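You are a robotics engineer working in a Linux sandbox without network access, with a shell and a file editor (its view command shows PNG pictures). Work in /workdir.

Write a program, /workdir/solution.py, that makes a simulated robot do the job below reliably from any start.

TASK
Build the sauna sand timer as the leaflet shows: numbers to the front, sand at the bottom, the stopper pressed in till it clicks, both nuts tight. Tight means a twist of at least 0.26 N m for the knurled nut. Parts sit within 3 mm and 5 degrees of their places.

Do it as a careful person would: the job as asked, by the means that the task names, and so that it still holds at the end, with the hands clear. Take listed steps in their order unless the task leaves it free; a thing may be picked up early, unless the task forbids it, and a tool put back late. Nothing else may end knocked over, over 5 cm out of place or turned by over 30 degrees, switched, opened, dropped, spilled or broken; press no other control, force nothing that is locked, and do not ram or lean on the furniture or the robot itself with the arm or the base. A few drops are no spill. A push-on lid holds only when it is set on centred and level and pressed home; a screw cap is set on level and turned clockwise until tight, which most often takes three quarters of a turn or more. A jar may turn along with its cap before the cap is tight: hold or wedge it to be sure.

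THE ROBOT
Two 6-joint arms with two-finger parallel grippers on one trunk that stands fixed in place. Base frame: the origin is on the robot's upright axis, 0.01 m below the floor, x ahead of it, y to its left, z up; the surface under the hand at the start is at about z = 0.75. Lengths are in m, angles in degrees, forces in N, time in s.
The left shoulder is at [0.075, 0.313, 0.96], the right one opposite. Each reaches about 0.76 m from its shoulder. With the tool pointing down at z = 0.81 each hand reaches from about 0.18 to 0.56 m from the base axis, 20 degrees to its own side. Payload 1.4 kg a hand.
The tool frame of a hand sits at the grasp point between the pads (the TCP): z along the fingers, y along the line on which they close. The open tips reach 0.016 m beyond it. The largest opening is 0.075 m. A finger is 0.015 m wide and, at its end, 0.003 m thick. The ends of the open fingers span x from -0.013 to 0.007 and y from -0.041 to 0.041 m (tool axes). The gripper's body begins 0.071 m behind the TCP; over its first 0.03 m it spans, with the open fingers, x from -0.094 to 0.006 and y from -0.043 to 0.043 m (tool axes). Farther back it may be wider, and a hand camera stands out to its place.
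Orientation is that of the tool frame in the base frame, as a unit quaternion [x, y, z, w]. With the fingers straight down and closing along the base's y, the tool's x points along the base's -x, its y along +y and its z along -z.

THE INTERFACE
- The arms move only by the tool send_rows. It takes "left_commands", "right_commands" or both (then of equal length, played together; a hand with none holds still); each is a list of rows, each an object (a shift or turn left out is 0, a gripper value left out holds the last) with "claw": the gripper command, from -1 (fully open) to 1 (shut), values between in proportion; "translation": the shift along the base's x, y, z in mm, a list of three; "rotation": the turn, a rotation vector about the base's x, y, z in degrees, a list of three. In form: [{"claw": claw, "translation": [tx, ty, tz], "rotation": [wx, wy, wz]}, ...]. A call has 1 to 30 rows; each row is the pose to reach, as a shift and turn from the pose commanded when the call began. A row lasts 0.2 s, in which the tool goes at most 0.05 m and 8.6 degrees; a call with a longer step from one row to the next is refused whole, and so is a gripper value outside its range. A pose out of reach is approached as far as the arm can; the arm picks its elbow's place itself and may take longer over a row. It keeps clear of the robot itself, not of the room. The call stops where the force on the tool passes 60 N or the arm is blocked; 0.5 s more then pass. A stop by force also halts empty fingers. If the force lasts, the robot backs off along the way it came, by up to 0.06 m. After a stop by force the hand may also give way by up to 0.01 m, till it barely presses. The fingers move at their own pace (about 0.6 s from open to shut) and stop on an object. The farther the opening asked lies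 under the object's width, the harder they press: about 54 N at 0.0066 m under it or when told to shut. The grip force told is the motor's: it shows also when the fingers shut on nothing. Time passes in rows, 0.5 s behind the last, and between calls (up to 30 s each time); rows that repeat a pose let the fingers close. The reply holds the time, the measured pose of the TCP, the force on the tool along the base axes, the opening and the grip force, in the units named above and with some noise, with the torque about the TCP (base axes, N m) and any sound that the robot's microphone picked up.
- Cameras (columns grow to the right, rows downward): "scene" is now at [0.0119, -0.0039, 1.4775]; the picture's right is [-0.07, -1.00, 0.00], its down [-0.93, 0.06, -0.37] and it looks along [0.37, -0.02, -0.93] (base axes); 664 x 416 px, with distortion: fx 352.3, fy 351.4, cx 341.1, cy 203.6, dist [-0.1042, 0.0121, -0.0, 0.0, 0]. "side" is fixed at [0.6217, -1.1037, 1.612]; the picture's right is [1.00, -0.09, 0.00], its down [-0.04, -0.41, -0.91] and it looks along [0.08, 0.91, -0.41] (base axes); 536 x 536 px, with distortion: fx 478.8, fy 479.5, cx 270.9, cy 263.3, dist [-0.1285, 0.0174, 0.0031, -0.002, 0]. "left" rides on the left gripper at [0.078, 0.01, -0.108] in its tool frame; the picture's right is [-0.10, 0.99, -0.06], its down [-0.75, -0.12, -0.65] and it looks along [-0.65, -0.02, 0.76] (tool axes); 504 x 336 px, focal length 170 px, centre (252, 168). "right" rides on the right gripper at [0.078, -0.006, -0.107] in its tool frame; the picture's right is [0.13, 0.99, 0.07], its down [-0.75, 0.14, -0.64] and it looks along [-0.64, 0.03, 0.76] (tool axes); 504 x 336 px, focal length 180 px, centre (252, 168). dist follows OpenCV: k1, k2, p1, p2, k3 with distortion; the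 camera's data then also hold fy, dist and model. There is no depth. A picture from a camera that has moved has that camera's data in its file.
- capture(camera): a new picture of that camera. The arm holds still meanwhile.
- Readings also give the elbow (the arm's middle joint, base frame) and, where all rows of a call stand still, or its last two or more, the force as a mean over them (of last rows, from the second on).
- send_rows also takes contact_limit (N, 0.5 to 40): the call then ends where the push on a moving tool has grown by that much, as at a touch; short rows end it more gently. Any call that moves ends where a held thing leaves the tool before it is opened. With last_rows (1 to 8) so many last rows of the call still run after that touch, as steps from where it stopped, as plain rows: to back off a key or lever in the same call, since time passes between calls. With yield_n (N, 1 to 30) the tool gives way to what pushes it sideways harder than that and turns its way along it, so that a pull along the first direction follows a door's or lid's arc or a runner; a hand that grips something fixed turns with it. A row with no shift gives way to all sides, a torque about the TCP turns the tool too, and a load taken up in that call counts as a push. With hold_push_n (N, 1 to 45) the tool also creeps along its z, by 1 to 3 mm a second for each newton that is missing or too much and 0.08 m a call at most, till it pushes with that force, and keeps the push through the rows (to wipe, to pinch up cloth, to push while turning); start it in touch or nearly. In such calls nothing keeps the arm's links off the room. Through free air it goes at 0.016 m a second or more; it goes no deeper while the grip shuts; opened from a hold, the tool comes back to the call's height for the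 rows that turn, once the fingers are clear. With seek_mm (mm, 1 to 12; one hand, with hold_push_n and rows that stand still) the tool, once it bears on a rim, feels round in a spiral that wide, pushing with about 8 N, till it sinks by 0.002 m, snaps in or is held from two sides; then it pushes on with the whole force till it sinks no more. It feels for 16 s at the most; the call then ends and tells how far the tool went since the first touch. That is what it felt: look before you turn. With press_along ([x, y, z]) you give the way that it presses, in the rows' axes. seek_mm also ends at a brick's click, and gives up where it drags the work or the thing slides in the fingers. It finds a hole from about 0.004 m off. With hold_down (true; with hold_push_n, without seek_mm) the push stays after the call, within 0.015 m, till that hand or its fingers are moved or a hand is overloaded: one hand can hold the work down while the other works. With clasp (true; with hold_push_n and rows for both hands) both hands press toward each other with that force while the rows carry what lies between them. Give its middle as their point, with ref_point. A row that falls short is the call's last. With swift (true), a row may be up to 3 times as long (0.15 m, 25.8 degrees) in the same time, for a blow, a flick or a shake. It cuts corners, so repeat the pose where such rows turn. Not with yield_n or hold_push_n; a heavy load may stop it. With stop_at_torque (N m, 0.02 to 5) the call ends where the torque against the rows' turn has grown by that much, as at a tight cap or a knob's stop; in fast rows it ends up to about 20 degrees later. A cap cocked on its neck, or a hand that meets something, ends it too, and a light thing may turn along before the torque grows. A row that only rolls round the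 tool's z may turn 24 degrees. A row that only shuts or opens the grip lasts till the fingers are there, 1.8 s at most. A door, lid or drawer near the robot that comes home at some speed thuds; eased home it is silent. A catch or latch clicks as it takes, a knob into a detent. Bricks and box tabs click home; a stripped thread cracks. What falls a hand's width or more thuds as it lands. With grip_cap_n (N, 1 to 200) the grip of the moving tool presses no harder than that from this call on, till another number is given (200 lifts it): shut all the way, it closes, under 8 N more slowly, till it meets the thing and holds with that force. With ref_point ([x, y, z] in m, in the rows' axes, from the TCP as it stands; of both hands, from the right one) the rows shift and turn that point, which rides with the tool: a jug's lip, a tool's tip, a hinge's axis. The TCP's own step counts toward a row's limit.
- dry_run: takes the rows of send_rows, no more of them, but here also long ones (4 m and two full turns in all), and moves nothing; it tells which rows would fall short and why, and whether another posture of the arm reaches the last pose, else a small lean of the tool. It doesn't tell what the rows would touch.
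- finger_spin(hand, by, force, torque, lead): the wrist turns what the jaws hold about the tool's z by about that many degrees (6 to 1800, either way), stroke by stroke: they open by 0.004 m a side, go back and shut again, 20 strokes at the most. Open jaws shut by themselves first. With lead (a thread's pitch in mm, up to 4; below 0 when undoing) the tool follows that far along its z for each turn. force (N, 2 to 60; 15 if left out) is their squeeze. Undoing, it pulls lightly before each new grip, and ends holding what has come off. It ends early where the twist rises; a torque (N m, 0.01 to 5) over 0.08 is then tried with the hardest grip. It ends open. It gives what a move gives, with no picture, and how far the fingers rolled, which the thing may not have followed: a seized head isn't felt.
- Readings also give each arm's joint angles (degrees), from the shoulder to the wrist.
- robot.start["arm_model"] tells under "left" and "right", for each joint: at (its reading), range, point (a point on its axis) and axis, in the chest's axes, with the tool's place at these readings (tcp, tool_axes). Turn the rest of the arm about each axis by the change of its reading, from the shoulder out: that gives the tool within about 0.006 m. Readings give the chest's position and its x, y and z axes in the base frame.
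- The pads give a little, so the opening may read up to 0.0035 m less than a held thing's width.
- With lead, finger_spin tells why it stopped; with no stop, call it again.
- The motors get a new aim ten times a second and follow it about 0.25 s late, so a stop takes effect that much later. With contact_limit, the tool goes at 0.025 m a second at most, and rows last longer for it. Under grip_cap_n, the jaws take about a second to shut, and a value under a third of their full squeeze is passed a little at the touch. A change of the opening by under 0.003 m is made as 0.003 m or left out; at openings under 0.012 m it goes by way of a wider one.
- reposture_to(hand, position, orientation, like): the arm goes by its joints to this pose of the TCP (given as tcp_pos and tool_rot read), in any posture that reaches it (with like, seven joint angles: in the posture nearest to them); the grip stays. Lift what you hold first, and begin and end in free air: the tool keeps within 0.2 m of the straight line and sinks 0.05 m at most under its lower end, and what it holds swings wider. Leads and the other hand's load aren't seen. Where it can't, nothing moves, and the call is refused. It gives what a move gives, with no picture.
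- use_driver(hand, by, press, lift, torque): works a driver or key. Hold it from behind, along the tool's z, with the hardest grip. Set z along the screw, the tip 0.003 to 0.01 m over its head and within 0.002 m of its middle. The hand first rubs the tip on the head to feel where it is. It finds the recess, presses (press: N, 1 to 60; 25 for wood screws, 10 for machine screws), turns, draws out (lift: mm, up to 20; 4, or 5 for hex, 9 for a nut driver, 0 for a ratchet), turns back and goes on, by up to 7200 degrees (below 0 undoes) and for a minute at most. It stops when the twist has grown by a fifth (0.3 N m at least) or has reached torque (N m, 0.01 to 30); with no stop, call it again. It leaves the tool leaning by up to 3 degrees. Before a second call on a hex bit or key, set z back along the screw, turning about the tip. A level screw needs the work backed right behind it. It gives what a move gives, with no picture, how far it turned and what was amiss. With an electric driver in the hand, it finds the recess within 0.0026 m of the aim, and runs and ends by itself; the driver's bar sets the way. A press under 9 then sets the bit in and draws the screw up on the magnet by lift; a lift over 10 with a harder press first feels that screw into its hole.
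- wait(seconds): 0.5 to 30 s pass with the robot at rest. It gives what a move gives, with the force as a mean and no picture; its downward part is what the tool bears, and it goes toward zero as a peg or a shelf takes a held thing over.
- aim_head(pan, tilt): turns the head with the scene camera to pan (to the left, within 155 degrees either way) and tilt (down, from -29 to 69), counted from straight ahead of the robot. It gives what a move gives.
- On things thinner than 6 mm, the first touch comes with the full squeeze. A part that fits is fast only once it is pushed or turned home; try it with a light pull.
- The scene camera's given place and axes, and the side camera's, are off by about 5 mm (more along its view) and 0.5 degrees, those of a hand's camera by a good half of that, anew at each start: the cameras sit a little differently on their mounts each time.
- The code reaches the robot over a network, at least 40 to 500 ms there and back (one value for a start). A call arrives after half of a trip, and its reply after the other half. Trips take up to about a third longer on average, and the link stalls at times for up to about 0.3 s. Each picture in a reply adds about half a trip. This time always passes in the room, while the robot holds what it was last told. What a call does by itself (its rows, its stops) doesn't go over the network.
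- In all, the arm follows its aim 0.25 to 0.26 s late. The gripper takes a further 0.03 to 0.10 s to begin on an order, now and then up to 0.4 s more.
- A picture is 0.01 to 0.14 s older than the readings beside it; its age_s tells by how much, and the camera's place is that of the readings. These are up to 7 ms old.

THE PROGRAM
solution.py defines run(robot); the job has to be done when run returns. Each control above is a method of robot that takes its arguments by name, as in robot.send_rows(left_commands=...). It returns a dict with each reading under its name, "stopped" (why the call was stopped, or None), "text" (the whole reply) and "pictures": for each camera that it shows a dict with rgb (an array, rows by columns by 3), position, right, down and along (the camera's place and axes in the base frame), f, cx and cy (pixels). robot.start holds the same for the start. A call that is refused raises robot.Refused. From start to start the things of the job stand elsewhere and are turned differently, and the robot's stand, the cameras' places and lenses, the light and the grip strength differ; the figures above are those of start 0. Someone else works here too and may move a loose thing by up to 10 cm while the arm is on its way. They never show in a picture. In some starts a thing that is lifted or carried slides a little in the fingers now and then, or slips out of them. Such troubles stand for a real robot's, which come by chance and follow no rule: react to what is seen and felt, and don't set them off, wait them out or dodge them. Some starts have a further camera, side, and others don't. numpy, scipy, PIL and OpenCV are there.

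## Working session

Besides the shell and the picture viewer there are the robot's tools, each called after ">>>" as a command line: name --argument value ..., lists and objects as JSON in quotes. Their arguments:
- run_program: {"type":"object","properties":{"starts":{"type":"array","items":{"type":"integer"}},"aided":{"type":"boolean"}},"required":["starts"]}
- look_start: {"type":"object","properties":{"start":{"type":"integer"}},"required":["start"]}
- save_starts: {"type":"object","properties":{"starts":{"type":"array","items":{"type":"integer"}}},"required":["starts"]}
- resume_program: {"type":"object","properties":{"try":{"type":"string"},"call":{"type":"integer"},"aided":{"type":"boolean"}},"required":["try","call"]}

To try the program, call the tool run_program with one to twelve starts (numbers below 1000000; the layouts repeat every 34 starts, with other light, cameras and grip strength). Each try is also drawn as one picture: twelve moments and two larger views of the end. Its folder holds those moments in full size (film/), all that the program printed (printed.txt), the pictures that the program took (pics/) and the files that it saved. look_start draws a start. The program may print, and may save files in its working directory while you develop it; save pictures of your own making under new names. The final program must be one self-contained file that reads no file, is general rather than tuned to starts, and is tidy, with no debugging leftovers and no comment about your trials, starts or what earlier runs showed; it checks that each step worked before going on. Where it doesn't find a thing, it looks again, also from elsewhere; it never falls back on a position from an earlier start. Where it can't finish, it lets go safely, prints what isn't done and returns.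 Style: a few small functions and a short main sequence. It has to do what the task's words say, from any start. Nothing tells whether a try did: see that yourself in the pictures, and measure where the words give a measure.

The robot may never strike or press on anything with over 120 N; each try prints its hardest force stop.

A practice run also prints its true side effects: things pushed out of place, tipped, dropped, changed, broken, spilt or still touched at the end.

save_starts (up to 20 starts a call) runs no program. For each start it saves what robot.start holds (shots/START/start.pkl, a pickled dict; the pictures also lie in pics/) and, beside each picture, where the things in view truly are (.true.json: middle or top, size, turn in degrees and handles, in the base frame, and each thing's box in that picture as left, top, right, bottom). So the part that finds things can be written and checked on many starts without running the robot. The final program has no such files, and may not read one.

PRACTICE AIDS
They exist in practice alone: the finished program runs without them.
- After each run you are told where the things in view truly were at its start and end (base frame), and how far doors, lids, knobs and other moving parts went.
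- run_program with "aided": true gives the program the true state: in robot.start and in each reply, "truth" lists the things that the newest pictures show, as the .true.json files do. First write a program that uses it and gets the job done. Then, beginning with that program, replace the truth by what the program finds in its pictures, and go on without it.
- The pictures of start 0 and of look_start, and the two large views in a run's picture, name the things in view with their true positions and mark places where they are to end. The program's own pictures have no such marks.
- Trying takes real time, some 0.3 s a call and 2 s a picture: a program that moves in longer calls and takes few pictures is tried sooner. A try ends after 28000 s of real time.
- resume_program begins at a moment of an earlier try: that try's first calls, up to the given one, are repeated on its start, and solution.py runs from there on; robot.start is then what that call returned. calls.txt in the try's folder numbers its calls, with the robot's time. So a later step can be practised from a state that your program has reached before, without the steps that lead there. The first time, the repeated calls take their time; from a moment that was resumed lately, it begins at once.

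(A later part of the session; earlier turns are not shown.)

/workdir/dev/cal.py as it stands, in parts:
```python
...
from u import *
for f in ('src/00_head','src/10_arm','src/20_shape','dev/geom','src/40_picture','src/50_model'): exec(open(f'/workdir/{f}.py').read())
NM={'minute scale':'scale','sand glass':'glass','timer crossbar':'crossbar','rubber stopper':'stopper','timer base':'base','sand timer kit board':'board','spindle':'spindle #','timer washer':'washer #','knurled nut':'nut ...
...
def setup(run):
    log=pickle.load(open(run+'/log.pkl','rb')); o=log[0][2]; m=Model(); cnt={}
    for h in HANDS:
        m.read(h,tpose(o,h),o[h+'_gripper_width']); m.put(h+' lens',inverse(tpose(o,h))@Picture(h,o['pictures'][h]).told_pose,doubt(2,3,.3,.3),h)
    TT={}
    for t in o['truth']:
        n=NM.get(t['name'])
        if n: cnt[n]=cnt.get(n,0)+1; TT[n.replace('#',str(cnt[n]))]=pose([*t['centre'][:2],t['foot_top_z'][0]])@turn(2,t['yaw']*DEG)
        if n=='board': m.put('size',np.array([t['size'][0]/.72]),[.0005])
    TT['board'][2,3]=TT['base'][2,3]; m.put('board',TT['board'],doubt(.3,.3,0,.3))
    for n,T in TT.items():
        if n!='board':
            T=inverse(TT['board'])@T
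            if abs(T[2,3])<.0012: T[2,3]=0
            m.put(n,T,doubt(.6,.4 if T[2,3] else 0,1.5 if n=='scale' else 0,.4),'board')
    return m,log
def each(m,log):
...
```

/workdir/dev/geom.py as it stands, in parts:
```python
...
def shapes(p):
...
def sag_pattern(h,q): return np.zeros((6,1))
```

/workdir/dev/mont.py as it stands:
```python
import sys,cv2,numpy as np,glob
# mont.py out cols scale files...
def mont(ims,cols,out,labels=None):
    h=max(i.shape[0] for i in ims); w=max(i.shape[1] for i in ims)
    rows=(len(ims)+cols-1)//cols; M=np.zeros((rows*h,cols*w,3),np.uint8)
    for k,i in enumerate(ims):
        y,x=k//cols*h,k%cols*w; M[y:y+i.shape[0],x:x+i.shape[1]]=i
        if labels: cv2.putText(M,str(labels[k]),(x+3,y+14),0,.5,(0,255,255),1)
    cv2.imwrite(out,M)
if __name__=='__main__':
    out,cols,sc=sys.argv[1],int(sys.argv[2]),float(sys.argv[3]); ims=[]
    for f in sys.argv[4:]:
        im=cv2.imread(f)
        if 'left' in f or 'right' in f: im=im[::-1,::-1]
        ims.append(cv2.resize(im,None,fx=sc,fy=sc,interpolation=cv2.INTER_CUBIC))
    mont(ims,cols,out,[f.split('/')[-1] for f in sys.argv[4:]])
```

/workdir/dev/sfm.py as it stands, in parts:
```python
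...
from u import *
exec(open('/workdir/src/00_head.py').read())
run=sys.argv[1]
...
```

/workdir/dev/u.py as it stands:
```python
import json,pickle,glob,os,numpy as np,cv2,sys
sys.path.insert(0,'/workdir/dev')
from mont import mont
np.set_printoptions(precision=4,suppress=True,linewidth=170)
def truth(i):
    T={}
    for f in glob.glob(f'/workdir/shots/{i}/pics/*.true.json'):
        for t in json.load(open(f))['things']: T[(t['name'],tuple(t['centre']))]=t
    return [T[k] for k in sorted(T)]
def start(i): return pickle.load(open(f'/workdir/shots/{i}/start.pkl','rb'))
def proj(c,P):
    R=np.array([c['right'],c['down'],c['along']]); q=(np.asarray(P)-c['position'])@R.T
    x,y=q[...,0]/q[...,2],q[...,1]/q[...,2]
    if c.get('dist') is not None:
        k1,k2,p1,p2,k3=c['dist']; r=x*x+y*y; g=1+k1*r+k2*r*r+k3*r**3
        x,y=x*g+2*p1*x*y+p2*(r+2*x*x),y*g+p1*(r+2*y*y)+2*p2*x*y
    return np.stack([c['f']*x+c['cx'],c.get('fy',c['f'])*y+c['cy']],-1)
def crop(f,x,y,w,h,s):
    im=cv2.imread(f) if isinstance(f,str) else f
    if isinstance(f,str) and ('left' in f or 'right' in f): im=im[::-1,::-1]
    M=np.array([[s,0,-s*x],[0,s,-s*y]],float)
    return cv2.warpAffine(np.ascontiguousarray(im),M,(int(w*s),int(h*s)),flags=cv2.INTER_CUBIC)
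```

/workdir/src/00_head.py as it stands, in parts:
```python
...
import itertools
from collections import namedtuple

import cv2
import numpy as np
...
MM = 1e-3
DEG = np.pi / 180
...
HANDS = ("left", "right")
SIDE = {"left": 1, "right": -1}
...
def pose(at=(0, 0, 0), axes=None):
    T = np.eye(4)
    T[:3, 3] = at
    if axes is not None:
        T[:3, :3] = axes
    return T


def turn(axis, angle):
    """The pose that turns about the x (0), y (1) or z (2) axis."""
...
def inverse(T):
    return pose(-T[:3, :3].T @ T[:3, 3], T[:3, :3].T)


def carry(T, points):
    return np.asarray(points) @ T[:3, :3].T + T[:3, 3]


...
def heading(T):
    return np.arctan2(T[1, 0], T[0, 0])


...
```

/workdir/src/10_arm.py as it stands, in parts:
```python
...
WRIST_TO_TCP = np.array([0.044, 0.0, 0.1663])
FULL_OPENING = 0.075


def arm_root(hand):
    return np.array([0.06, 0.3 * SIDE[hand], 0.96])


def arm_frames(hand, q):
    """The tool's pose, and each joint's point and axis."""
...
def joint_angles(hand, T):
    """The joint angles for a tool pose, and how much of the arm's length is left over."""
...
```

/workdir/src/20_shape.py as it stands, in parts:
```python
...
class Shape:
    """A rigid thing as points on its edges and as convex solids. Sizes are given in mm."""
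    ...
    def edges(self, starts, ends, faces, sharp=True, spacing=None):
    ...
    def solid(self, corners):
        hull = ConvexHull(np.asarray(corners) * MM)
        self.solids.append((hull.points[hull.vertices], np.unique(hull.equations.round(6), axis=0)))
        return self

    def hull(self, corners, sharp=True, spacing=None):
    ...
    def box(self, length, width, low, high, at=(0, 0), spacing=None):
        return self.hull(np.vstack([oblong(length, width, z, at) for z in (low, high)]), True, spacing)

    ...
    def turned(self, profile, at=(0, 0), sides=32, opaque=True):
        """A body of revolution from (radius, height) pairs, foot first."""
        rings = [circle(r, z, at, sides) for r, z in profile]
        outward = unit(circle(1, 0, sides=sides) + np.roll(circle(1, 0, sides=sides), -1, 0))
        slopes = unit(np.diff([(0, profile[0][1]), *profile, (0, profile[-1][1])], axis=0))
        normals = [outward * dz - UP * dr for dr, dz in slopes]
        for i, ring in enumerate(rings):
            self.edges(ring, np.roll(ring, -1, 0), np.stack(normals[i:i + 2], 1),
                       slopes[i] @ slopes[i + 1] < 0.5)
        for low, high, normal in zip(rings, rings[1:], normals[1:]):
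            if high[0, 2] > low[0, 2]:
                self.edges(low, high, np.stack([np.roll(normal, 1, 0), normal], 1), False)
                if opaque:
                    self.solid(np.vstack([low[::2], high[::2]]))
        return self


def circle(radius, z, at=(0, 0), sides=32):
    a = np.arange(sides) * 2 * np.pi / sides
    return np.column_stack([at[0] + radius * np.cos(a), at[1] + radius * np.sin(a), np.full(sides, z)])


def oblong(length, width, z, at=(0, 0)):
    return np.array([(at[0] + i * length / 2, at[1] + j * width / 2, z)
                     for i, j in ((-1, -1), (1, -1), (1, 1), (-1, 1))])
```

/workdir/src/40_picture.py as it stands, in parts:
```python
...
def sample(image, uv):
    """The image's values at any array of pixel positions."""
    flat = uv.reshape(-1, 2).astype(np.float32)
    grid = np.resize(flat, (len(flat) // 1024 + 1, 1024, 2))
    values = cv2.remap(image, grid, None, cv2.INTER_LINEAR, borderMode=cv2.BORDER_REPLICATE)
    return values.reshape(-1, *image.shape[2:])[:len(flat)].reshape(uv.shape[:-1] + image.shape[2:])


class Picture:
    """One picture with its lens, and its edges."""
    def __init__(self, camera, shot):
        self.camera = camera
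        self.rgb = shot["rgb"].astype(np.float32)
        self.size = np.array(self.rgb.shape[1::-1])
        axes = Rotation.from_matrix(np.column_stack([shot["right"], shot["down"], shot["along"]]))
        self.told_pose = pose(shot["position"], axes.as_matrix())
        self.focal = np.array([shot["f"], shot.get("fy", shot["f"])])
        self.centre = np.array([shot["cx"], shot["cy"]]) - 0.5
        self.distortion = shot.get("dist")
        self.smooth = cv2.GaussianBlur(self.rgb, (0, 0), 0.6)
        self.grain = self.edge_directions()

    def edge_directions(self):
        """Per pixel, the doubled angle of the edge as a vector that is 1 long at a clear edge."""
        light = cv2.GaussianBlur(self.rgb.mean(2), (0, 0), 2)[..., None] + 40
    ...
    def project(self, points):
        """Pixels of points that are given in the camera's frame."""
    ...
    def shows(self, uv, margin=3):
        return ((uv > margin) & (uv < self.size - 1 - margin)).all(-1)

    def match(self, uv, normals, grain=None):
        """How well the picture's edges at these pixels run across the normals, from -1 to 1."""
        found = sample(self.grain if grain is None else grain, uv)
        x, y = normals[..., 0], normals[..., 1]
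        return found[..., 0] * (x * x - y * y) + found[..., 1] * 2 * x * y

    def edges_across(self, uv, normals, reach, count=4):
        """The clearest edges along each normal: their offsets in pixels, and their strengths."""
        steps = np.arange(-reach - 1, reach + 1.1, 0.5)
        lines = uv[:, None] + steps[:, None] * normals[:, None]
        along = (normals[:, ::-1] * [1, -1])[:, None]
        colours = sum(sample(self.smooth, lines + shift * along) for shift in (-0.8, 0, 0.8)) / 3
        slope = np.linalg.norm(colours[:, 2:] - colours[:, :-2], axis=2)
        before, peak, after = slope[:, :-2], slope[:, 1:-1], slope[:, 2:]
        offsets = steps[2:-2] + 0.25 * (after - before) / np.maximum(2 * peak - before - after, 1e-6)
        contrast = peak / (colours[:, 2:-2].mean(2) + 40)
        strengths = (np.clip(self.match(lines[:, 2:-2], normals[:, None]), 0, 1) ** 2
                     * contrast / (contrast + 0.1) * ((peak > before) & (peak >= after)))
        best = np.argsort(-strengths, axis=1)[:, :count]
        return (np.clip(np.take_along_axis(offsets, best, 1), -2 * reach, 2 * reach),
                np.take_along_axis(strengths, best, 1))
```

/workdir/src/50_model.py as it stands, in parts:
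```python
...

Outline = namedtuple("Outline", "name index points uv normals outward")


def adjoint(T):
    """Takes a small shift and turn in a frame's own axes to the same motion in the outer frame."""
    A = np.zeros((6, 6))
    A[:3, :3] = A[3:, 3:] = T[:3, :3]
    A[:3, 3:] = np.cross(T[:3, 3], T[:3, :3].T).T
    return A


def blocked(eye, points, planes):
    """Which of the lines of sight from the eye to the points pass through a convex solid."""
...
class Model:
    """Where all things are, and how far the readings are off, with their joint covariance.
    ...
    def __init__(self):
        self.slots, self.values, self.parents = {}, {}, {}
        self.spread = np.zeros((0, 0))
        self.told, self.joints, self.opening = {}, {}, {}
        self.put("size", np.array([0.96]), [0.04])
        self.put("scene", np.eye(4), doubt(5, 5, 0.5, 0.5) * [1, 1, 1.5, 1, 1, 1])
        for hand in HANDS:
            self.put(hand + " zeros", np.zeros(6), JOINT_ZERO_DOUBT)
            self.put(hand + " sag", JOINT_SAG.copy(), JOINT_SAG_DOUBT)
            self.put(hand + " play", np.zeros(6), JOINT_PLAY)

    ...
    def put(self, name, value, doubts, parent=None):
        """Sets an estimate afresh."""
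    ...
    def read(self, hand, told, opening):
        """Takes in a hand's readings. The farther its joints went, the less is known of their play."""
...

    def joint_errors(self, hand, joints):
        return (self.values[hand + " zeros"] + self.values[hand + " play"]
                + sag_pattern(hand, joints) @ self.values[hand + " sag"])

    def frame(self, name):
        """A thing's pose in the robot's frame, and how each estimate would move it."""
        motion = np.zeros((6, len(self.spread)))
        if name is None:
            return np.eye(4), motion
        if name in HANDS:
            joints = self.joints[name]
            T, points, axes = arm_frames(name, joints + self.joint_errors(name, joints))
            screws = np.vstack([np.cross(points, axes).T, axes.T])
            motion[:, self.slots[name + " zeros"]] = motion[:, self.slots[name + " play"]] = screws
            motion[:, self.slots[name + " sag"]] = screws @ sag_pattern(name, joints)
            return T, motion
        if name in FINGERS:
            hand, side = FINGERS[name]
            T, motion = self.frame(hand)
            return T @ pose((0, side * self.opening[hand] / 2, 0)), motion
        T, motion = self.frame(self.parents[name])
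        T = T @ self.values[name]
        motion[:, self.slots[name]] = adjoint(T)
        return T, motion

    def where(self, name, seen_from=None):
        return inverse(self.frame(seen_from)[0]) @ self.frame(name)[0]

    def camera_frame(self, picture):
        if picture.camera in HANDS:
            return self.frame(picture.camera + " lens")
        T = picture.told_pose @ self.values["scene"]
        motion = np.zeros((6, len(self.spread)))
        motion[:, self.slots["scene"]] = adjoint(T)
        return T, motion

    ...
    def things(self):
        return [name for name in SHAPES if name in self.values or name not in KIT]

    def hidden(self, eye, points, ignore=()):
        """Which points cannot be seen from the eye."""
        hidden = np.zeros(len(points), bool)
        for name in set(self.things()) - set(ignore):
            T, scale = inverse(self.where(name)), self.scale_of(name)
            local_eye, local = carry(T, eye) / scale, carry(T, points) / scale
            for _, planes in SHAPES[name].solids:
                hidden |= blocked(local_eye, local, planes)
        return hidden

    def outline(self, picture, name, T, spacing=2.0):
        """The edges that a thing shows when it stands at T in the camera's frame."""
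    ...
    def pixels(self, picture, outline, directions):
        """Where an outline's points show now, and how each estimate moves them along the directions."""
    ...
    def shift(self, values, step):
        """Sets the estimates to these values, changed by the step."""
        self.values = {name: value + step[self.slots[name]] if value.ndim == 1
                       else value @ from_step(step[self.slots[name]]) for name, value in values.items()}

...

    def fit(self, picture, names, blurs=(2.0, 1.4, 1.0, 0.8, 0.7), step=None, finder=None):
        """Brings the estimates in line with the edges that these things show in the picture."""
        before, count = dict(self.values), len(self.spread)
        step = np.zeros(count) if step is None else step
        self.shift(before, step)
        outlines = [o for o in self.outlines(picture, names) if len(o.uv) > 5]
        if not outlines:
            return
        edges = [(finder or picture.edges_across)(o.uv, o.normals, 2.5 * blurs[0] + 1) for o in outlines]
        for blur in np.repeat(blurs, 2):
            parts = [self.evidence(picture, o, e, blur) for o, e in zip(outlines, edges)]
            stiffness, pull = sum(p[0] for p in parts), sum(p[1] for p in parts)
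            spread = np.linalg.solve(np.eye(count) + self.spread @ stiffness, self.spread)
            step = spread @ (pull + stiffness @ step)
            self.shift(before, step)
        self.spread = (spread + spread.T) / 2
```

```bash
cd /workdir && export OMP_NUM_THREADS=1 OPENBLAS_NUM_THREADS=1 && cat >> dev/u.py <<'EOF'
NM={'minute scale':'scale','sand glass':'glass','timer crossbar':'crossbar','rubber stopper':'stopper','timer base':'base','sand timer kit board':'board','spindle':'spindle #','timer washer':'washer #','knurled nut':'nut #','timer leaflet':'leaflet'}
def _P(p,a):
    T=np.eye(4); T[:3,3]=p; c,s=np.cos(a),np.sin(a); T[:2,:2]=[[c,-s],[s,c]]; return T
def layout(i,things=None):
    "true poses (foot frames) and k; board/base inferred where the truth lacks them"
    TT={};cnt={}
    for t in things or truth(i):
        n=NM[t['name']]; cnt[n]=cnt.get(n,0)+1; TT[n.replace('#',str(cnt[n]))]=_P([*t['centre'][:2],t['foot_top_z'][0]],np.radians(t['yaw']))
        if n=='crossbar': k=t['size'][0]/.15
    if 'base' not in TT:
        g=TT['glass'][:2,3]; w=(TT['washer 1']+TT['washer 2'])[:2,3]/2; a=np.arctan2(*(w-g)[::-1])-np.arctan2(-90.5,465)
        B=_P([*g,TT['nut 1'][2,3]],a)@_P([.19*k,-.0905*k,0],0); TT['board']=B; TT['base']=B@_P([0,.0333*k,0],0)
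    else: TT['board']=TT['base']@_P([0,-.0333*k,0],0)
    return TT,k
EOF
cat > dev/reach.py <<'EOF'
from cal import *
for i in range(34):
    T,k=layout(i); B=T['base']
    if any(t['name']=='timer base' for t in truth(i)): continue
    d=lambda h,p:np.linalg.norm((np.array(p)-arm_root(h))[:2])*100
    r=carry(B,np.array([[-.056,-.003,0],[0,0.02,0],[.056,-.003,0]])*k)
    g=lambda h,n:' '.join(f"{d(h,T[t][:3,3]):.0f}" for t in T if t.startswith(n))
    print(f"{i:2d} k{k:.2f} yaw{heading(B)/DEG+90:4.0f} L:",' '.join(f'{d("left",p):.0f}' for p in r),' R:',' '.join(f'{d("right",p):.0f}' for p in r),'| sc',g('left','scale'),'gl',g('left','glass'),'sp',g('left','spindle'),'| bar',g('right','crossbar'),f"{((heading(T['crossbar'])-heading(B))/DEG+90)%180-90:.0f}",'w',g('right','washer'),'n',g('right','nut'),'st',g('right','stopper'))
EOF
cd dev && python reach.py
```

```text
 0 k1.00 yaw   6 L: 45 49 50  R: 62 60 55 | sc 47 gl 47 sp 32 33 | bar 53 26 w 45 43 n 36 38 st 45
 1 k0.98 yaw   5 L: 57 62 64  R: 58 57 53 | sc 53 gl 56 sp 41 45 | bar 58 -0 w 48 49 n 40 41 st 43
 4 k0.93 yaw   4 L: 53 57 58  R: 61 60 56 | sc 50 gl 53 sp 38 42 | bar 55 -1 w 48 48 n 42 43 st 49
 5 k0.97 yaw   2 L: 52 57 58  R: 60 59 54 | sc 52 gl 53 sp 38 42 | bar 56 53 w 46 45 n 41 40 st 46
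 8 k0.95 yaw  -2 L: 46 50 52  R: 56 54 49 | sc 47 gl 47 sp 31 36 | bar 46 19 w 37 38 n 27 33 st 41
 9 k0.95 yaw   9 L: 51 56 57  R: 63 62 58 | sc 50 gl 51 sp 35 39 | bar 60 -20 w 51 51 n 42 44 st 49
10 k0.97 yaw  -4 L: 49 54 55  R: 57 55 50 | sc 51 gl 51 sp 37 37 | bar 48 36 w 38 40 n 30 29 st 37
12 k0.98 yaw   9 L: 51 56 57  R: 63 62 58 | sc 50 gl 51 sp 34 39 | bar 60 3 w 51 51 n 42 41 st 49
14 k0.94 yaw   7 L: 56 61 63  R: 56 56 52 | sc 50 gl 54 sp 40 44 | bar 57 -29 w 48 49 n 41 40 st 43
15 k0.95 yaw   8 L: 41 46 47  R: 60 59 54 | sc 43 gl 43 sp 29 28 | bar 53 33 w 44 42 n 37 36 st 44
19 k0.99 yaw  -1 L: 44 48 49  R: 63 61 55 | sc 51 gl 49 sp 33 38 | bar 52 4 w 43 41 n 32 36 st 46
22 k1.00 yaw  -7 L: 61 66 67  R: 59 58 53 | sc 61 gl 63 sp 48 46 | bar 54 -24 w 46 46 n 38 40 st 44
25 k0.94 yaw -12 L: 54 57 57  R: 62 59 54 | sc 59 gl 58 sp 43 48 | bar 49 32 w 39 42 n 32 37 st 44
27 k0.95 yaw   4 L: 49 53 54  R: 64 63 58 | sc 51 gl 51 sp 36 36 | bar 57 -33 w 48 47 n 40 40 st 48
33 k0.93 yaw   8 L: 43 48 49  R: 59 58 53 | sc 43 gl 44 sp 27 29 | bar 54 -17 w 44 43 n 39 37 st 41
```

```bash
cd /workdir && ls runs/009_start26/pics/*.png | tail -18 | tr '\n' ' '; python dev/mont.py pics/b.png 3 1.0 $(ls runs/009_start26/pics/*.png | tail -18 | awk 'NR==2||NR==4||NR==6||NR==8||NR==10||NR==12')
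```

```text
runs/009_start26/pics/004_left.png runs/009_start26/pics/005_right.png runs/009_start26/pics/007_left.png runs/009_start26/pics/008_right.png runs/009_start26/pics/011_left.png runs/009_start26/pics/012_right.png runs/009_start26/pics/014_left.png runs/009_start26/pics/015_right.png runs/009_start26/pics/018_left.png runs/009_start26/pics/019_right.png runs/009_start26/pics/021_left.png runs/009_start26/pics/022_right.png runs/009_start26/pics/025_left.png runs/009_start26/pics/026_right.png runs/009_start26/pics/028_left.png runs/009_start26/pics/029_right.png runs/009_start26/pics/032_left.png runs/009_start26/pics/033_right.png 
```

View /workdir/pics/b.png

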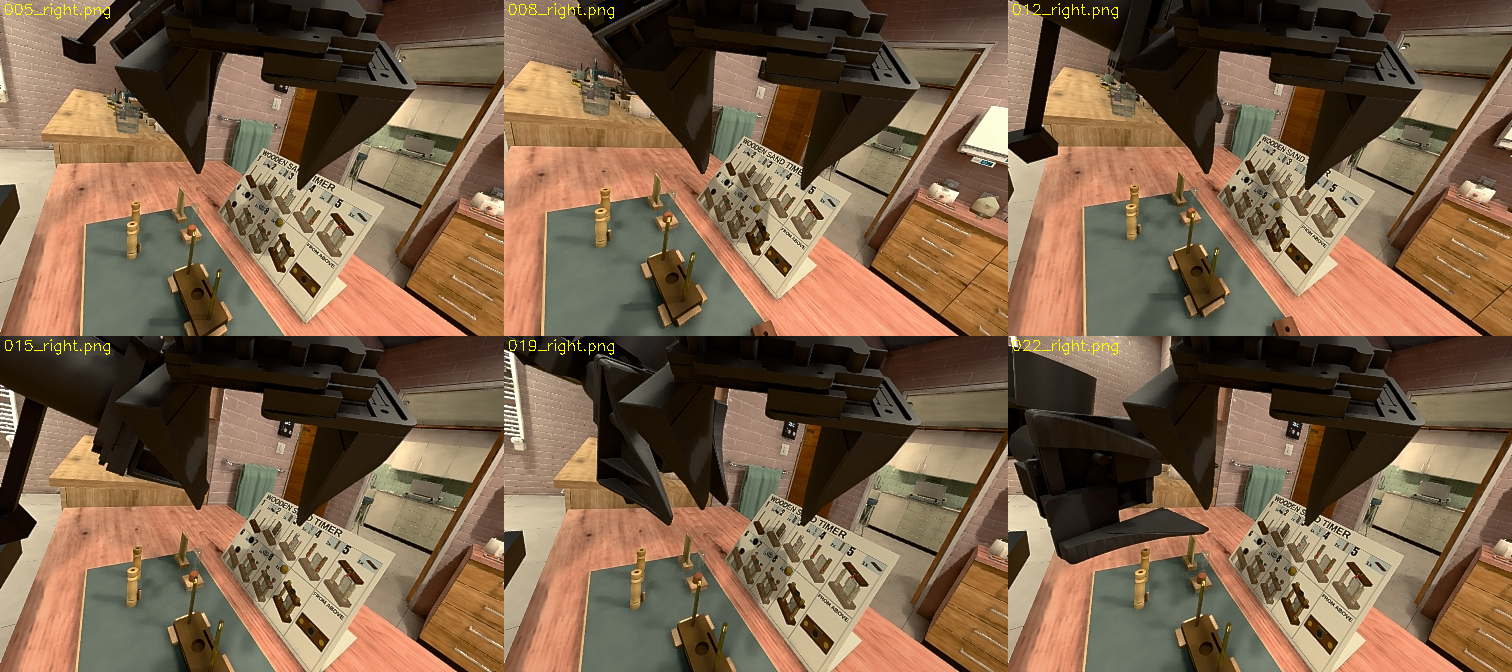

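```bash
cd /workdir && export OMP_NUM_THREADS=1 OPENBLAS_NUM_THREADS=1 && cat > dev/zoom.py <<'EOF'
from cal import *
PAR.update(json.load(open('/workdir/dev/par.json'))); PAR.update(w_hole=4.6,st_r=13.6,st_h=9); KIT.update(shapes(PAR)); SHAPES.update(KIT)
ims=[]
for run in ['/workdir/runs/008_start29']:
    m,log=setup(run); out=pickle.load(open(run+'/fit.pkl','rb')); C={}
    for (i,p),(j,v,_) in zip(each(m,log),out):
        m.values={k:x for k,x in v.items() if k!='geo'}
        if p.camera=='scene': continue
        for n,z,y,r in(('stopper',.011,0,.024),('washer 1',0,0,.02),('washer 2',0,0,.02),('nut 1',.009,0,.02),('nut 2',.009,0,.02),('base',.02,.005,.036),('crossbar',.014,0,.026),('glass',.03,0,.04)):
            c=carry(inverse(m.camera_frame(p)[0])@m.where(n),[0,y,z]); uv=p.project(c)
            if c[2]>0 and p.shows(uv,25) and not m.hidden(m.camera_frame(p)[0][:3,3],carry(m.where(n),[[0,y,z]]),[n])[0]:
                w=int(2*r*p.focal[0]/c[2]); im=cv2.resize(cv2.getRectSubPix((255*(p.rgb[...,::-1]/255)**.5).astype(np.uint8),(w,w),tuple(uv)),(300,300),interpolation=cv2.INTER_CUBIC)[::-1,::-1]
                C.setdefault(n.split()[0],[]).append((np.linalg.norm(c),im))
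    for n,L in C.items(): ims+=[x[1] for x in sorted(L,key=lambda x:x[0])[:3 if n in('stopper','washer','base') else 2]]
mont(ims,5,'/workdir/pics/b.png')
EOF
cd dev && python zoom.py
```

```text
(no output)
```

View /workdir/pics/b.png

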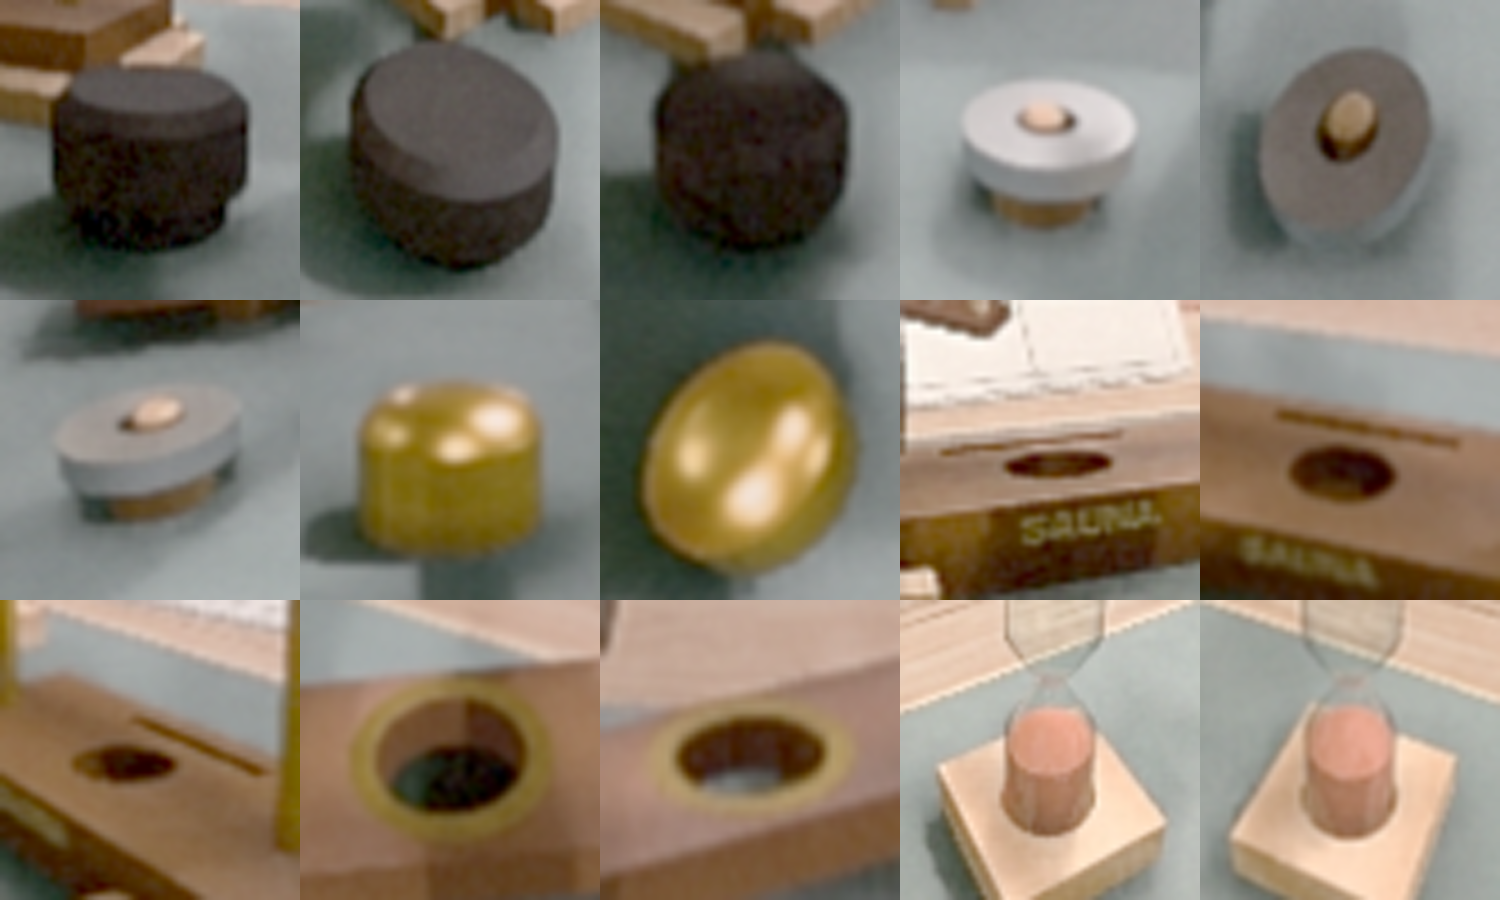

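```bash
cd /workdir && export OMP_NUM_THREADS=1 OPENBLAS_NUM_THREADS=1 && mkdir -p old && cp -r src old/src_cal && sed -i "s#'src/00_head','src/10_arm','src/20_shape','dev/geom','src/40_picture','src/50_model'#'old/src_cal/00_head','old/src_cal/10_arm','old/src_cal/20_shape','dev/geom','old/src_cal/40_picture','old/src_cal/50_model'#" dev/cal.py && python - <<'EOF'
import re
p='src/20_shape.py'; s=open(p).read()
s=s.replace('''                    self.solid(np.vstack([low[::2], high[::2]]))
        return self
''','''                    self.solid(np.vstack([low[::2], high[::2]]))
        return self

    def gaps(self, points):
        """How far the points lie outside the solids at least."""
        return np.min([(planes[:, :3] @ points.T + planes[:, 3:]).max(0) for _, planes in self.solids], 0)

    @cached_property
    def corners(self):
        return np.vstack([corners for corners, _ in self.solids])

    @cached_property
    def middle(self):
        return (self.points.min(0) + self.points.max(0)) / 2

    @cached_property
    def filling(self):
        """Points inside the solids."""
        step = 2.5 * self.spacing * MM
        lines = [np.linspace(low, high, int((high - low) / step) + 2)[1:-1]
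                 for low, high in zip(self.corners.min(0), self.corners.max(0))]
        grid = np.stack(np.meshgrid(*lines), -1).reshape(-1, 3)
        return grid[self.gaps(grid) < -1.5 * MM]

    @cached_property
    def cloud(self):
        """Points that stand for the whole thing where room is checked."""
        points = np.vstack([self.points, self.filling])
        return points[np.unique((points / (2 * self.spacing * MM)).round(), axis=0, return_index=True)[1]]
''')
open(p,'w').write(s)
p='src/00_head.py'; s=open(p).read()
s=s.replace("from collections import namedtuple\n","from collections import namedtuple\nfrom functools import cached_property\n")
open(p,'w').write(s)
p='src/50_model.py'; s=open(p).read()
s=s.replace('''Outline = namedtuple("Outline", "name index points uv normals outward")
''','''JOINT_ZERO_DOUBT = np.array([0.4, 0.3, 0.4, 1.6, 1.6, 2.5]) * DEG
JOINT_PLAY = np.array([0.16, 0.08, 0.08, 0.14, 0.14, 0.14]) * DEG
PLAY_MEMORY = 1.5 * DEG
EDGE_NOISE = 0.6

Outline = namedtuple("Outline", "name index points uv normals outward")


def doubt(across, up, tilt, yaw):
    """The standard deviations of a pose, from mm and degrees."""
    return np.array([across * MM, across * MM, up * MM, tilt * DEG, tilt * DEG, yaw * DEG])
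''')
s=s.replace('''        for hand in HANDS:
            self.put(hand + " zeros", np.zeros(6), JOINT_ZERO_DOUBT)
            self.put(hand + " sag", JOINT_SAG.copy(), JOINT_SAG_DOUBT)
''','''        self.put("trunk", CHEST @ turn(1, -0.9 * DEG), doubt(8, 3, 0.6, 0.2) * [1, 0.3, 1, 0.3, 1, 1])
        for hand in HANDS:
            self.put(hand + " zeros", np.zeros(6), JOINT_ZERO_DOUBT)
            self.put(hand, np.eye(4), doubt(1, 1, 0.3, 0.3), hand + " wrist")
''')
s=s.replace('''    def joint_errors(self, hand, joints):
        return (self.values[hand + " zeros"] + self.values[hand + " play"]
                + sag_pattern(hand, joints) @ self.values[hand + " sag"])
''','''    def joint_errors(self, hand):
        return self.values[hand + " zeros"] + self.values[hand + " play"]

    def joints_for(self, hand, T):
        """The joint readings at which the hand truly has this pose, and the arm's length left over."""
        joints, spare = joint_angles(hand, CHEST @ inverse(self.values["trunk"]) @ T @ inverse(self.values[hand]))
        return joints - self.joint_errors(hand), spare
''')
a=s.index("        if name in HANDS:\n            joints"); b=s.index("        if name in FINGERS")
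s=s[:a]+'''        if name.endswith(" wrist"):
            hand = name.split()[0]
            trunk, motion = self.frame("trunk")
            trunk = trunk @ inverse(CHEST)
            T, points, axes = arm_frames(hand, self.joints[hand] + self.joint_errors(hand))
            screws = adjoint(trunk) @ np.vstack([np.cross(points, axes).T, axes.T])
            motion[:, self.slots[hand + " zeros"]] = motion[:, self.slots[hand + " play"]] = screws
            return trunk @ T, motion
        if name == "mat":
            return self.frame("board")
'''+s[b:]
s=s.replace('''    def camera_frame(''','''    def hang(self, name, parent):
        """Lets a thing ride with another parent from where it is now."""
        (T, motion), (frame, frame_motion) = self.frame(name), self.frame(parent)
        change = np.eye(len(self.spread))
        change[self.slots[name]] = adjoint(inverse(T)) @ (motion - frame_motion)
        self.spread = change @ self.spread @ change.T
        self.values[name], self.parents[name] = inverse(frame) @ T, parent

    def camera_frame(''')
s=s.replace("return [name for name in SHAPES if name in self.values or name not in KIT]","return [name for name in SHAPES if name in self.values or name in FINGERS]")
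s=s.replace('''            for _, planes in SHAPES[name].solids:
                hidden |= blocked(local_eye, local, planes)
''','''            near = np.flatnonzero(blocked(local_eye, local, SHAPES[name].bounds))
            for _, planes in SHAPES[name].solids if len(near) else ():
                hidden[near] |= blocked(local_eye, local[near], planes)
''')
s=s.replace("step=None, finder=None):","step=None):").replace("(finder or picture.edges_across)","picture.edges_across")
s=s.rstrip()+'''

    def search(self, picture, names, judge=None, blurs=(2.5, 1.5, 1.0, 0.7)):
        """Tries many likely changes of the estimates, and gives the one that suits the picture best."""
        outlines = [o for o in self.outlines(picture, names) if len(o.uv) > 5]
        if not outlines:
            return np.zeros(len(self.spread))
        dice = np.random.default_rng(0)
        uv, normals = np.vstack([o.uv for o in outlines]), np.vstack([o.normals for o in outlines])
        chosen = dice.permutation(len(uv))[:200]
        slopes = np.concatenate([np.stack([self.pixels(picture, o, way[None])[1] for way in np.eye(2)], 1)
                                 for o in outlines])[chosen]
        sizes, ways = np.linalg.eigh(self.spread)
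        root = ways * np.sqrt(sizes.clip(0))
        shifts, gains, mixes = np.linalg.svd(slopes.reshape(-1, len(root)) @ root, full_matrices=False)
        best = np.zeros((1, 6))
        for scatter, blur, count in zip((1, 0.4, 0.15, 0.06), blurs, (2000, 600, 400, 300)):
            tries = best[dice.integers(len(best), size=count)] + dice.normal(size=(count, 6)) * scatter
            moved = uv[chosen] + (tries @ (shifts * gains)[:, :6].T).reshape(count, -1, 2)
            scores = (judge or picture.match)(moved, normals[chosen], blur).mean(1)
            best = tries[np.argsort(0.002 * (tries ** 2).sum(1) - scores)[:15]]
        return root @ mixes[:6].T @ best[0]


'''
open(p,'w').write(s)
p='src/20_shape.py'; s=open(p).read()
s=s.replace('''    @cached_property
    def middle''','''    @cached_property
    def bounds(self):
        return np.column_stack([np.vstack([np.eye(3), -np.eye(3)]),
                                np.append(-self.corners.max(0), self.corners.min(0))])

    @cached_property
    def middle''')
open(p,'w').write(s)
p='src/40_picture.py'; s=open(p).read()
s=s.replace('''    def match(self, uv, normals, grain=None):''','''    def match(self, uv, normals, blur=0):''').replace("sample(self.grain if grain is None else grain, uv)","sample(cv2.GaussianBlur(self.grain, (0, 0), blur) if blur else self.grain, uv)")
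s=s.replace('''    def edges_across''','''    def mat_edge(self, uv, normals, blur):
        """How much cooler the colour is on the mat's side of these pixels than on the table's."""
        warmth = cv2.GaussianBlur(self.tint[..., 0].clip(-0.1, 0.15), (0, 0), blur)
        return 4 * (sample(warmth, uv - normals * blur) - sample(warmth, uv + normals * blur))

    def edges_across''')
s=s.replace('''        self.grain = self.edge_directions()
''','''        self.grain = self.edge_directions()
        red, green, blue = np.log(self.smooth + 8).transpose(2, 0, 1)
        self.tint = np.dstack([red - green, blue - green, green])
''')
open(p,'w').write(s)
p='src/10_arm.py'; s=open(p).read()
s=s.replace("FULL_OPENING = 0.075\n","FULL_OPENING = 0.075\nCHEST = pose((0.06, 0.0, 0.96))\n").replace("return np.array([0.06, 0.3 * SIDE[hand], 0.96])","return CHEST[:3, 3] + (0, 0.3 * SIDE[hand], 0)")
open(p,'w').write(s)
EOF
cat > src/30_kit.py <<'EOF'
# ---------------------------------------------------------------- the kit and the hands
# Sizes in mm for a kit of size 1. Each thing's frame sits in the middle of its foot;
# on the board and the base, x runs to the robot's right and y away from it.

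RODS = ((-56, -3), (56, -3))
SEAT, SLOT = (0, -3), (0, 20.2)
BASE_TOP, ROD_TOP = 20, 146.4
JIG, GLASS_HOLDER, SCALE_HOLDER = (0, 33.5), (-190, 90.5), (-300, 90.5)
WASHER_PEGS = ((240, 0), (310, 0))


def mirrored(half):
    """A whole profile from its lower half."""
    return half + [(r, 2 * half[-1][1] - z) for r, z in half[-2::-1]]


def board_shape():
    board = Shape(3).outline(oblong(711.4, 311.4, 0))
    for side in (1, -1):
        board.box(12, 46, 0, 8.7, (side * 81.7, JIG[1]))
        for row in (1, -1):
            board.box(40, 12, 0, 8.7, (side * 55, JIG[1] + row * 37.7))
    return board.box(50, 50, 0, 15.9, GLASS_HOLDER).box(70, 30, 0, 15.8, SCALE_HOLDER)


def base_shape():
    base = Shape(1.5).box(150, 62, 0, BASE_TOP)
    for rod in RODS:
        base.turned([(3.95, BASE_TOP), (3.95, ROD_TOP - 2.6), (3.1, ROD_TOP)], rod, 24)
    return base.outline(circle(13.55, BASE_TOP, SEAT)).outline(oblong(50.9, 6, BASE_TOP, SLOT))


def crossbar_shape():
    crossbar = Shape(1.5).box(150, 44, 0, 14).outline(circle(13.9, 14)).outline(circle(19.2, 14))
    for x, _ in RODS:
        crossbar.outline(circle(4.6, 14, (x, 0)))
    return crossbar


def finger_shape(side):
    finger, mirror = Shape(), np.array([1, side, 1])
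    for line in ([(7.3, 0, 14), (7.3, 1.7, 12.6), (7.1, 6.3, -12.2), (7.9, 12.5, -29.2), (7.8, 20.6, -48.2)],
                 [(10.3, 20, -54.2), (12.6, 18.8, -60.2)],
                 [(-4.6, 0, 15.8), (-18.6, 0, -0.2), (-31.6, 0, -21.2), (-39.9, 0, -34.2)]):
        finger.edges(line[:-1] * mirror, line[1:] * mirror, [(1, 0, 0), (1, 0, 0)])
    finger.solid([(7.3, 0, 14), (7.3, 2, 13), (-4.6, 0, 15.8), (-4.6, 2, 15.8), (-18.6, 0, 0),
                  (7.3, 0, -13), (7.3, 6.5, -13), (-27, 0, -13), (-27, 6.5, -13)] * mirror)
    return finger.solid([(7.3, 0, -11), (7.3, 6, -11), (-25, 0, -11), (-25, 6, -11), (8, 21, -50),
                         (11, 0, -71), (11, 20, -71), (-75, 0, -71), (-75, 24, -71)] * mirror)


def palm_shape():
    palm = Shape(4).box(102, 96, -101, -71, (-44, 0))
    return palm.hull(np.vstack([circle(34, z, (-44, 0), 8) for z in (-100, -200)]))


def camera_shape():
    return Shape(3).box(32, 46, -135, -100, (88, 0)).box(100, 30, -145, -115, (40, 0))


def leaflet_shape():
    """The room in which the leaflet may stand behind the board."""
    return Shape(8).hull([(x, y, z) for x in (-300, 300) for y, z in ((185, 0), (255, 265), (300, 265), (300, 0))])


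SPINDLE = Shape(1.5).turned(mirrored([(10.5, 0), (10.5, 11.8), (8.15, 16.2), (10.44, 21), (8.66, 27.3),
                                      (10.41, 40), (10.5, 50)])).outline(circle(4.4, 100))
WASHER = Shape(1.2).turned([(11.15, 0), (11.15, 4.3)]).outline(circle(4.4, 4.3))
NUT = Shape(1.2).turned([(13, 0), (13, 13), (11.4, 15.4), (5.5, 18)])
KIT = {
    "mat": Shape(3).outline(oblong(711.4, 311.4, 0)),
    "board": board_shape(),
    "base": base_shape(),
    "scale": Shape(1.5).box(50, 5, 0, 106),
    "glass": Shape(1.5).turned([(12.3, 1.5), (12.3, 36.3)])
                       .turned(mirrored([(13, 0), (13, 40.2), (6.7, 52), (2.9, 58)]), opaque=False),
    "spindle 1": SPINDLE, "spindle 2": SPINDLE,
    "crossbar": crossbar_shape(),
    "stopper": Shape(1.5).turned([(12.6, 0), (13.3, 7), (17, 7), (17, 19.8), (13.8, 23)]),
    "washer 1": WASHER, "washer 2": WASHER,
    "nut 1": NUT, "nut 2": NUT,
}
FINGER = {side: finger_shape(side) for side in (1, -1)}
FINGERS = {f"{hand} finger {side}": (hand, side) for hand in HANDS for side in (1, -1)}
PALM, CAMERA, LEAFLET = palm_shape(), camera_shape(), leaflet_shape()
SHAPES = {**KIT, **{name: FINGER[side] for name, (_, side) in FINGERS.items()}, "left": PALM, "right": PALM}


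EOF
cat > dev/lib.py <<'EOF'
import sys; sys.path.insert(0,'/workdir/dev')
from u import *
import time
for _f in sorted(glob.glob('/workdir/src/*.py')): exec(compile(open(_f).read(),_f,'exec'))
def tpose(o,h): return pose(o[h+'_tcp_pos'],Rotation.from_quat(o[h+'_tool_rot']).as_matrix())
def draw(m,p,names,s=3,box=None):
    im=cv2.resize((255*(p.rgb[...,::-1]/255)**.7).astype(np.uint8),None,fx=s,fy=s,interpolation=cv2.INTER_CUBIC)
    for o in m.outlines(p,names):
        for u in o.uv: cv2.circle(im,tuple((((u+.5)*s-.5)*16).astype(int)),8,(255,0,255),-1,cv2.LINE_AA,4)
    if box is not None:
        c=p.project(carry(inverse(m.camera_frame(p)[0]),box[0]))*s; im=cv2.getRectSubPix(im,box[1],tuple(np.round(c)+.5))
    return im if p.camera=='scene' else im[::-1,::-1].copy()
EOF
cat > dev/t_board.py <<'EOF'
from lib import *
col={}; ims=[]
for i in range(36):
    o=start(i); m=Model(); TT,k=layout(i); t0=time.time()
    for h in HANDS: m.read(h,tpose(o,h),.075)
    p=Picture('scene',o['pictures']['scene'])
    m.put('board',pose((.47,.04,.752))@turn(2,-np.pi/2),doubt(70,8,0,9)*[1.5,1,1,1,1,1])
    for bl in((14,8,4,2),(6,4,2,1.5)): m.shift(m.values,m.search(p,['mat'],p.mat_edge,bl))
    m.put('board',m.values['board'],doubt(8,8,0,1))
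    for bl in((4,3,2,1.5),): m.shift(m.values,m.search(p,['mat'],p.mat_edge,bl))
    m.put('base',pose((0,.0335*m.size,0)),doubt(1,0,0,.4),'board')
    m.fit(p,['board','base'],step=m.search(p,['board','base']))
    e=inverse(TT['base'])@m.where('base'); O=m.outlines(p,['mat','base'])
    print(i,(e[:3,3]*1000).round(0),round(heading(e)/DEG,1),f'{m.size-k:.3f}',[(len(x.uv),round(float(p.match(x.uv,x.normals).mean()),2)) for x in O],f'{time.time()-t0:.1f}',end=' ;; ')
    C=inverse(m.camera_frame(p)[0]); g=np.stack(np.meshgrid(np.linspace(-.3,.3,20),np.linspace(-.13,.13,10),[0]),-1).reshape(-1,3)
    mat=np.median(sample(p.tint,p.project(carry(C@m.where('board'),g))),0)
    for n in KIT:
        if n in TT and n not in('board','base'):
            T=inverse(TT['board'])@TT[n]; T[:3,3]*=m.size/k; m.put(n,T,doubt(2,0,0,1),'board')
            uv=p.project(carry(C@m.where(n),KIT[n].filling*m.size)); col.setdefault(n.split()[0],[]).append(np.median(sample(p.tint,uv),0)-mat)
    col.setdefault('mat',[]).append(mat)
    col.setdefault('table',[]).append(np.median(sample(p.tint,p.project(carry(C@m.where('board'),g*[.1,1,1]+[.42,0,0]))),0)-mat)
    ims.append(draw(m,p,['mat'],2,(m.where('crossbar')[:3,3],(160,120))))
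print()
for n,c in col.items(): print(n,np.percentile(c,[3,20,50,80,97],0).T.round(2).tolist())
mont(ims,9,'/workdir/pics/b.png')
EOF
cd dev; python t_board.py
```

```text
0 [-4. -5. -9.] 0.3 -0.000 [(409, 0.85), (228, 0.72)] 0.2 ;; 1 [ -1. -14.   6.] -0.1 -0.014 [(332, 0.79), (187, 0.74)] 0.1 ;; 2 [ 6. -9.  4.] 0.2 -0.013 [(319, 0.87), (204, 0.73)] 0.1 ;; 3 [-12.  -1.  -9.] 0.1 0.014 [(250, 0.8), (159, 0.65)] 0.3 ;; 4 [-8.  8. -4.] 0.1 0.003 [(380, 0.89), (202, 0.72)] 0.3 ;; 5 [ 1. -6. -9.] 0.2 0.006 [(332, 0.83), (186, 0.72)] 0.2 ;; 6 [ 3.  3. -9.] 0.9 0.014 [(281, 0.83), (180, 0.72)] 0.1 ;; 7 [ 1.  5. -6.] -0.4 0.002 [(292, 0.78), (186, 0.71)] 0.3 ;; 8 [ 3.  7. -9.] 0.1 0.008 [(386, 0.86), (202, 0.72)] 0.1 ;; 9 [ 3. -1. -6.] 0.1 0.003 [(393, 0.86), (216, 0.7)] 0.3 ;; 10 [ 5. -1. -1.] -0.5 -0.001 [(400, 0.89), (213, 0.72)] 0.3 ;; 11 [ 6. -3. -5.] -0.5 0.005 [(333, 0.82), (208, 0.71)] 0.3 ;; 12 [-4.  8. -8.] -0.0 0.009 [(380, 0.87), (204, 0.72)] 0.3 ;; 13 [ 10.   9. -13.] -0.5 0.006 [(284, 0.82), (169, 0.65)] 0.1 ;; 14 [ 9. -7.  4.] -0.1 -0.015 [(371, 0.85), (216, 0.71)] 0.1 ;; 15 [ 4. -5.  3.] -0.1 -0.015 [(323, 0.82), (176, 0.69)] 0.1 ;; 16 [-11.  -7.   9.] -0.3 -0.010 [(291, 0.83), (173, 0.72)] 0.2 ;; 17 [-14. -16.   9.] 0.5 -0.008 [(316, 0.76), (195, 0.7)] 0.2 ;; 18 [ -2. -13.   1.] -0.5 -0.012 [(246, 0.82), (177, 0.7)] 0.2 ;; 19 [-4. -4.  6.] -0.0 -0.013 [(413, 0.9), (239, 0.71)] 0.1 ;; 20 [-2.  0. -4.] 0.4 -0.007 [(355, 0.91), (211, 0.73)] 0.1 ;; 21 [  6. -11.   8.] 0.2 -0.023 [(249, 0.8), (192, 0.68)] 0.1 ;; 22 [ 1. -0. -0.] -0.3 -0.017 [(288, 0.84), (159, 0.63)] 0.1 ;; 23 [-4. -1.  6.] 0.3 -0.009 [(361, 0.89), (231, 0.75)] 0.1 ;; 24 [-1. -0.  5.] 0.2 0.002 [(317, 0.85), (214, 0.73)] 0.1 ;; 25 [10.  4.  4.] -0.3 0.001 [(299, 0.88), (175, 0.7)] 0.1 ;; 26 [-1. 11.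 -4.] -0.3 0.007 [(230, 0.8), (155, 0.64)] 0.1 ;; 27 [10.  0.  7.] -0.7 -0.002 [(381, 0.8), (214, 0.71)] 0.1 ;; 28 [-4.  5. -6.] 1.2 0.004 [(386, 0.88), (207, 0.72)] 0.2 ;; 29 [-1.  6. -2.] 0.2 0.004 [(336, 0.84), (217, 0.75)] 0.2 ;; 30 [-5. -8.  2.] 0.2 -0.012 [(361, 0.84), (196, 0.74)] 0.2 ;; 31 [  0. -10.  14.] -0.6 -0.021 [(356, 0.86), (231, 0.74)] 0.2 ;; 32 [-7. -5.  1.] -0.0 0.007 [(302, 0.84), (185, 0.71)] 0.2 ;; 33 [-3.  1. -8.] -0.2 0.009 [(324, 0.82), (170, 0.68)] 0.1 ;; 34 [10. -3. -6.] -0.0 -0.016 [(383, 0.87), (237, 0.76)] 0.4 ;; 35 [ -6. -12.  12.] -0.1 -0.002 [(423, 0.88), (246, 0.72)] 0.2 ;; 
scale [[0.18, 0.24, 0.34, 0.38, 0.4], [-0.89, -0.51, -0.42, -0.18, 0.05], [-1.29, -0.49, -0.12, 0.05, 0.18]]
glass [[0.1, 0.59, 0.64, 0.7, 0.8], [-0.72, -0.55, -0.38, -0.24, 0.02], [-1.19, -0.44, -0.37, -0.25, -0.2]]
spindle [[0.24, 0.28, 0.32, 0.36, 0.4], [-0.57, -0.47, -0.37, -0.29, 0.01], [-1.24, -0.06, 0.04, 0.15, 0.32]]
crossbar [[0.31, 0.37, 0.43, 0.48, 0.55], [-0.41, -0.33, -0.22, -0.15, -0.03], [-2.16, -1.14, -0.19, -0.09, -0.02]]
stopper [[0.06, 0.09, 0.12, 0.13, 0.17], [-0.03, -0.0, 0.02, 0.05, 0.11], [-1.13, -0.9, -0.65, -0.52, -0.41]]
washer [[0.03, 0.07, 0.1, 0.13, 0.16], [-0.08, -0.04, -0.01, 0.03, 0.06], [-0.23, 0.61, 0.72, 0.82, 0.93]]
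nut [[0.22, 0.24, 0.27, 0.31, 0.38], [-1.14, -0.84, -0.72, -0.61, -0.49], [-0.22, -0.14, 0.02, 0.14, 0.31]]
mat [[-0.2, -0.16, -0.11, -0.05, 0.01], [-0.13, -0.06, -0.01, 0.04, 0.06], [4.46, 4.6, 4.67, 4.78, 4.88]]
table [[0.27, 0.29, 0.33, 0.41, 0.49], [-0.39, -0.22, -0.15, -0.09, -0.03], [0.25, 0.33, 0.52, 0.62, 0.68]]
```

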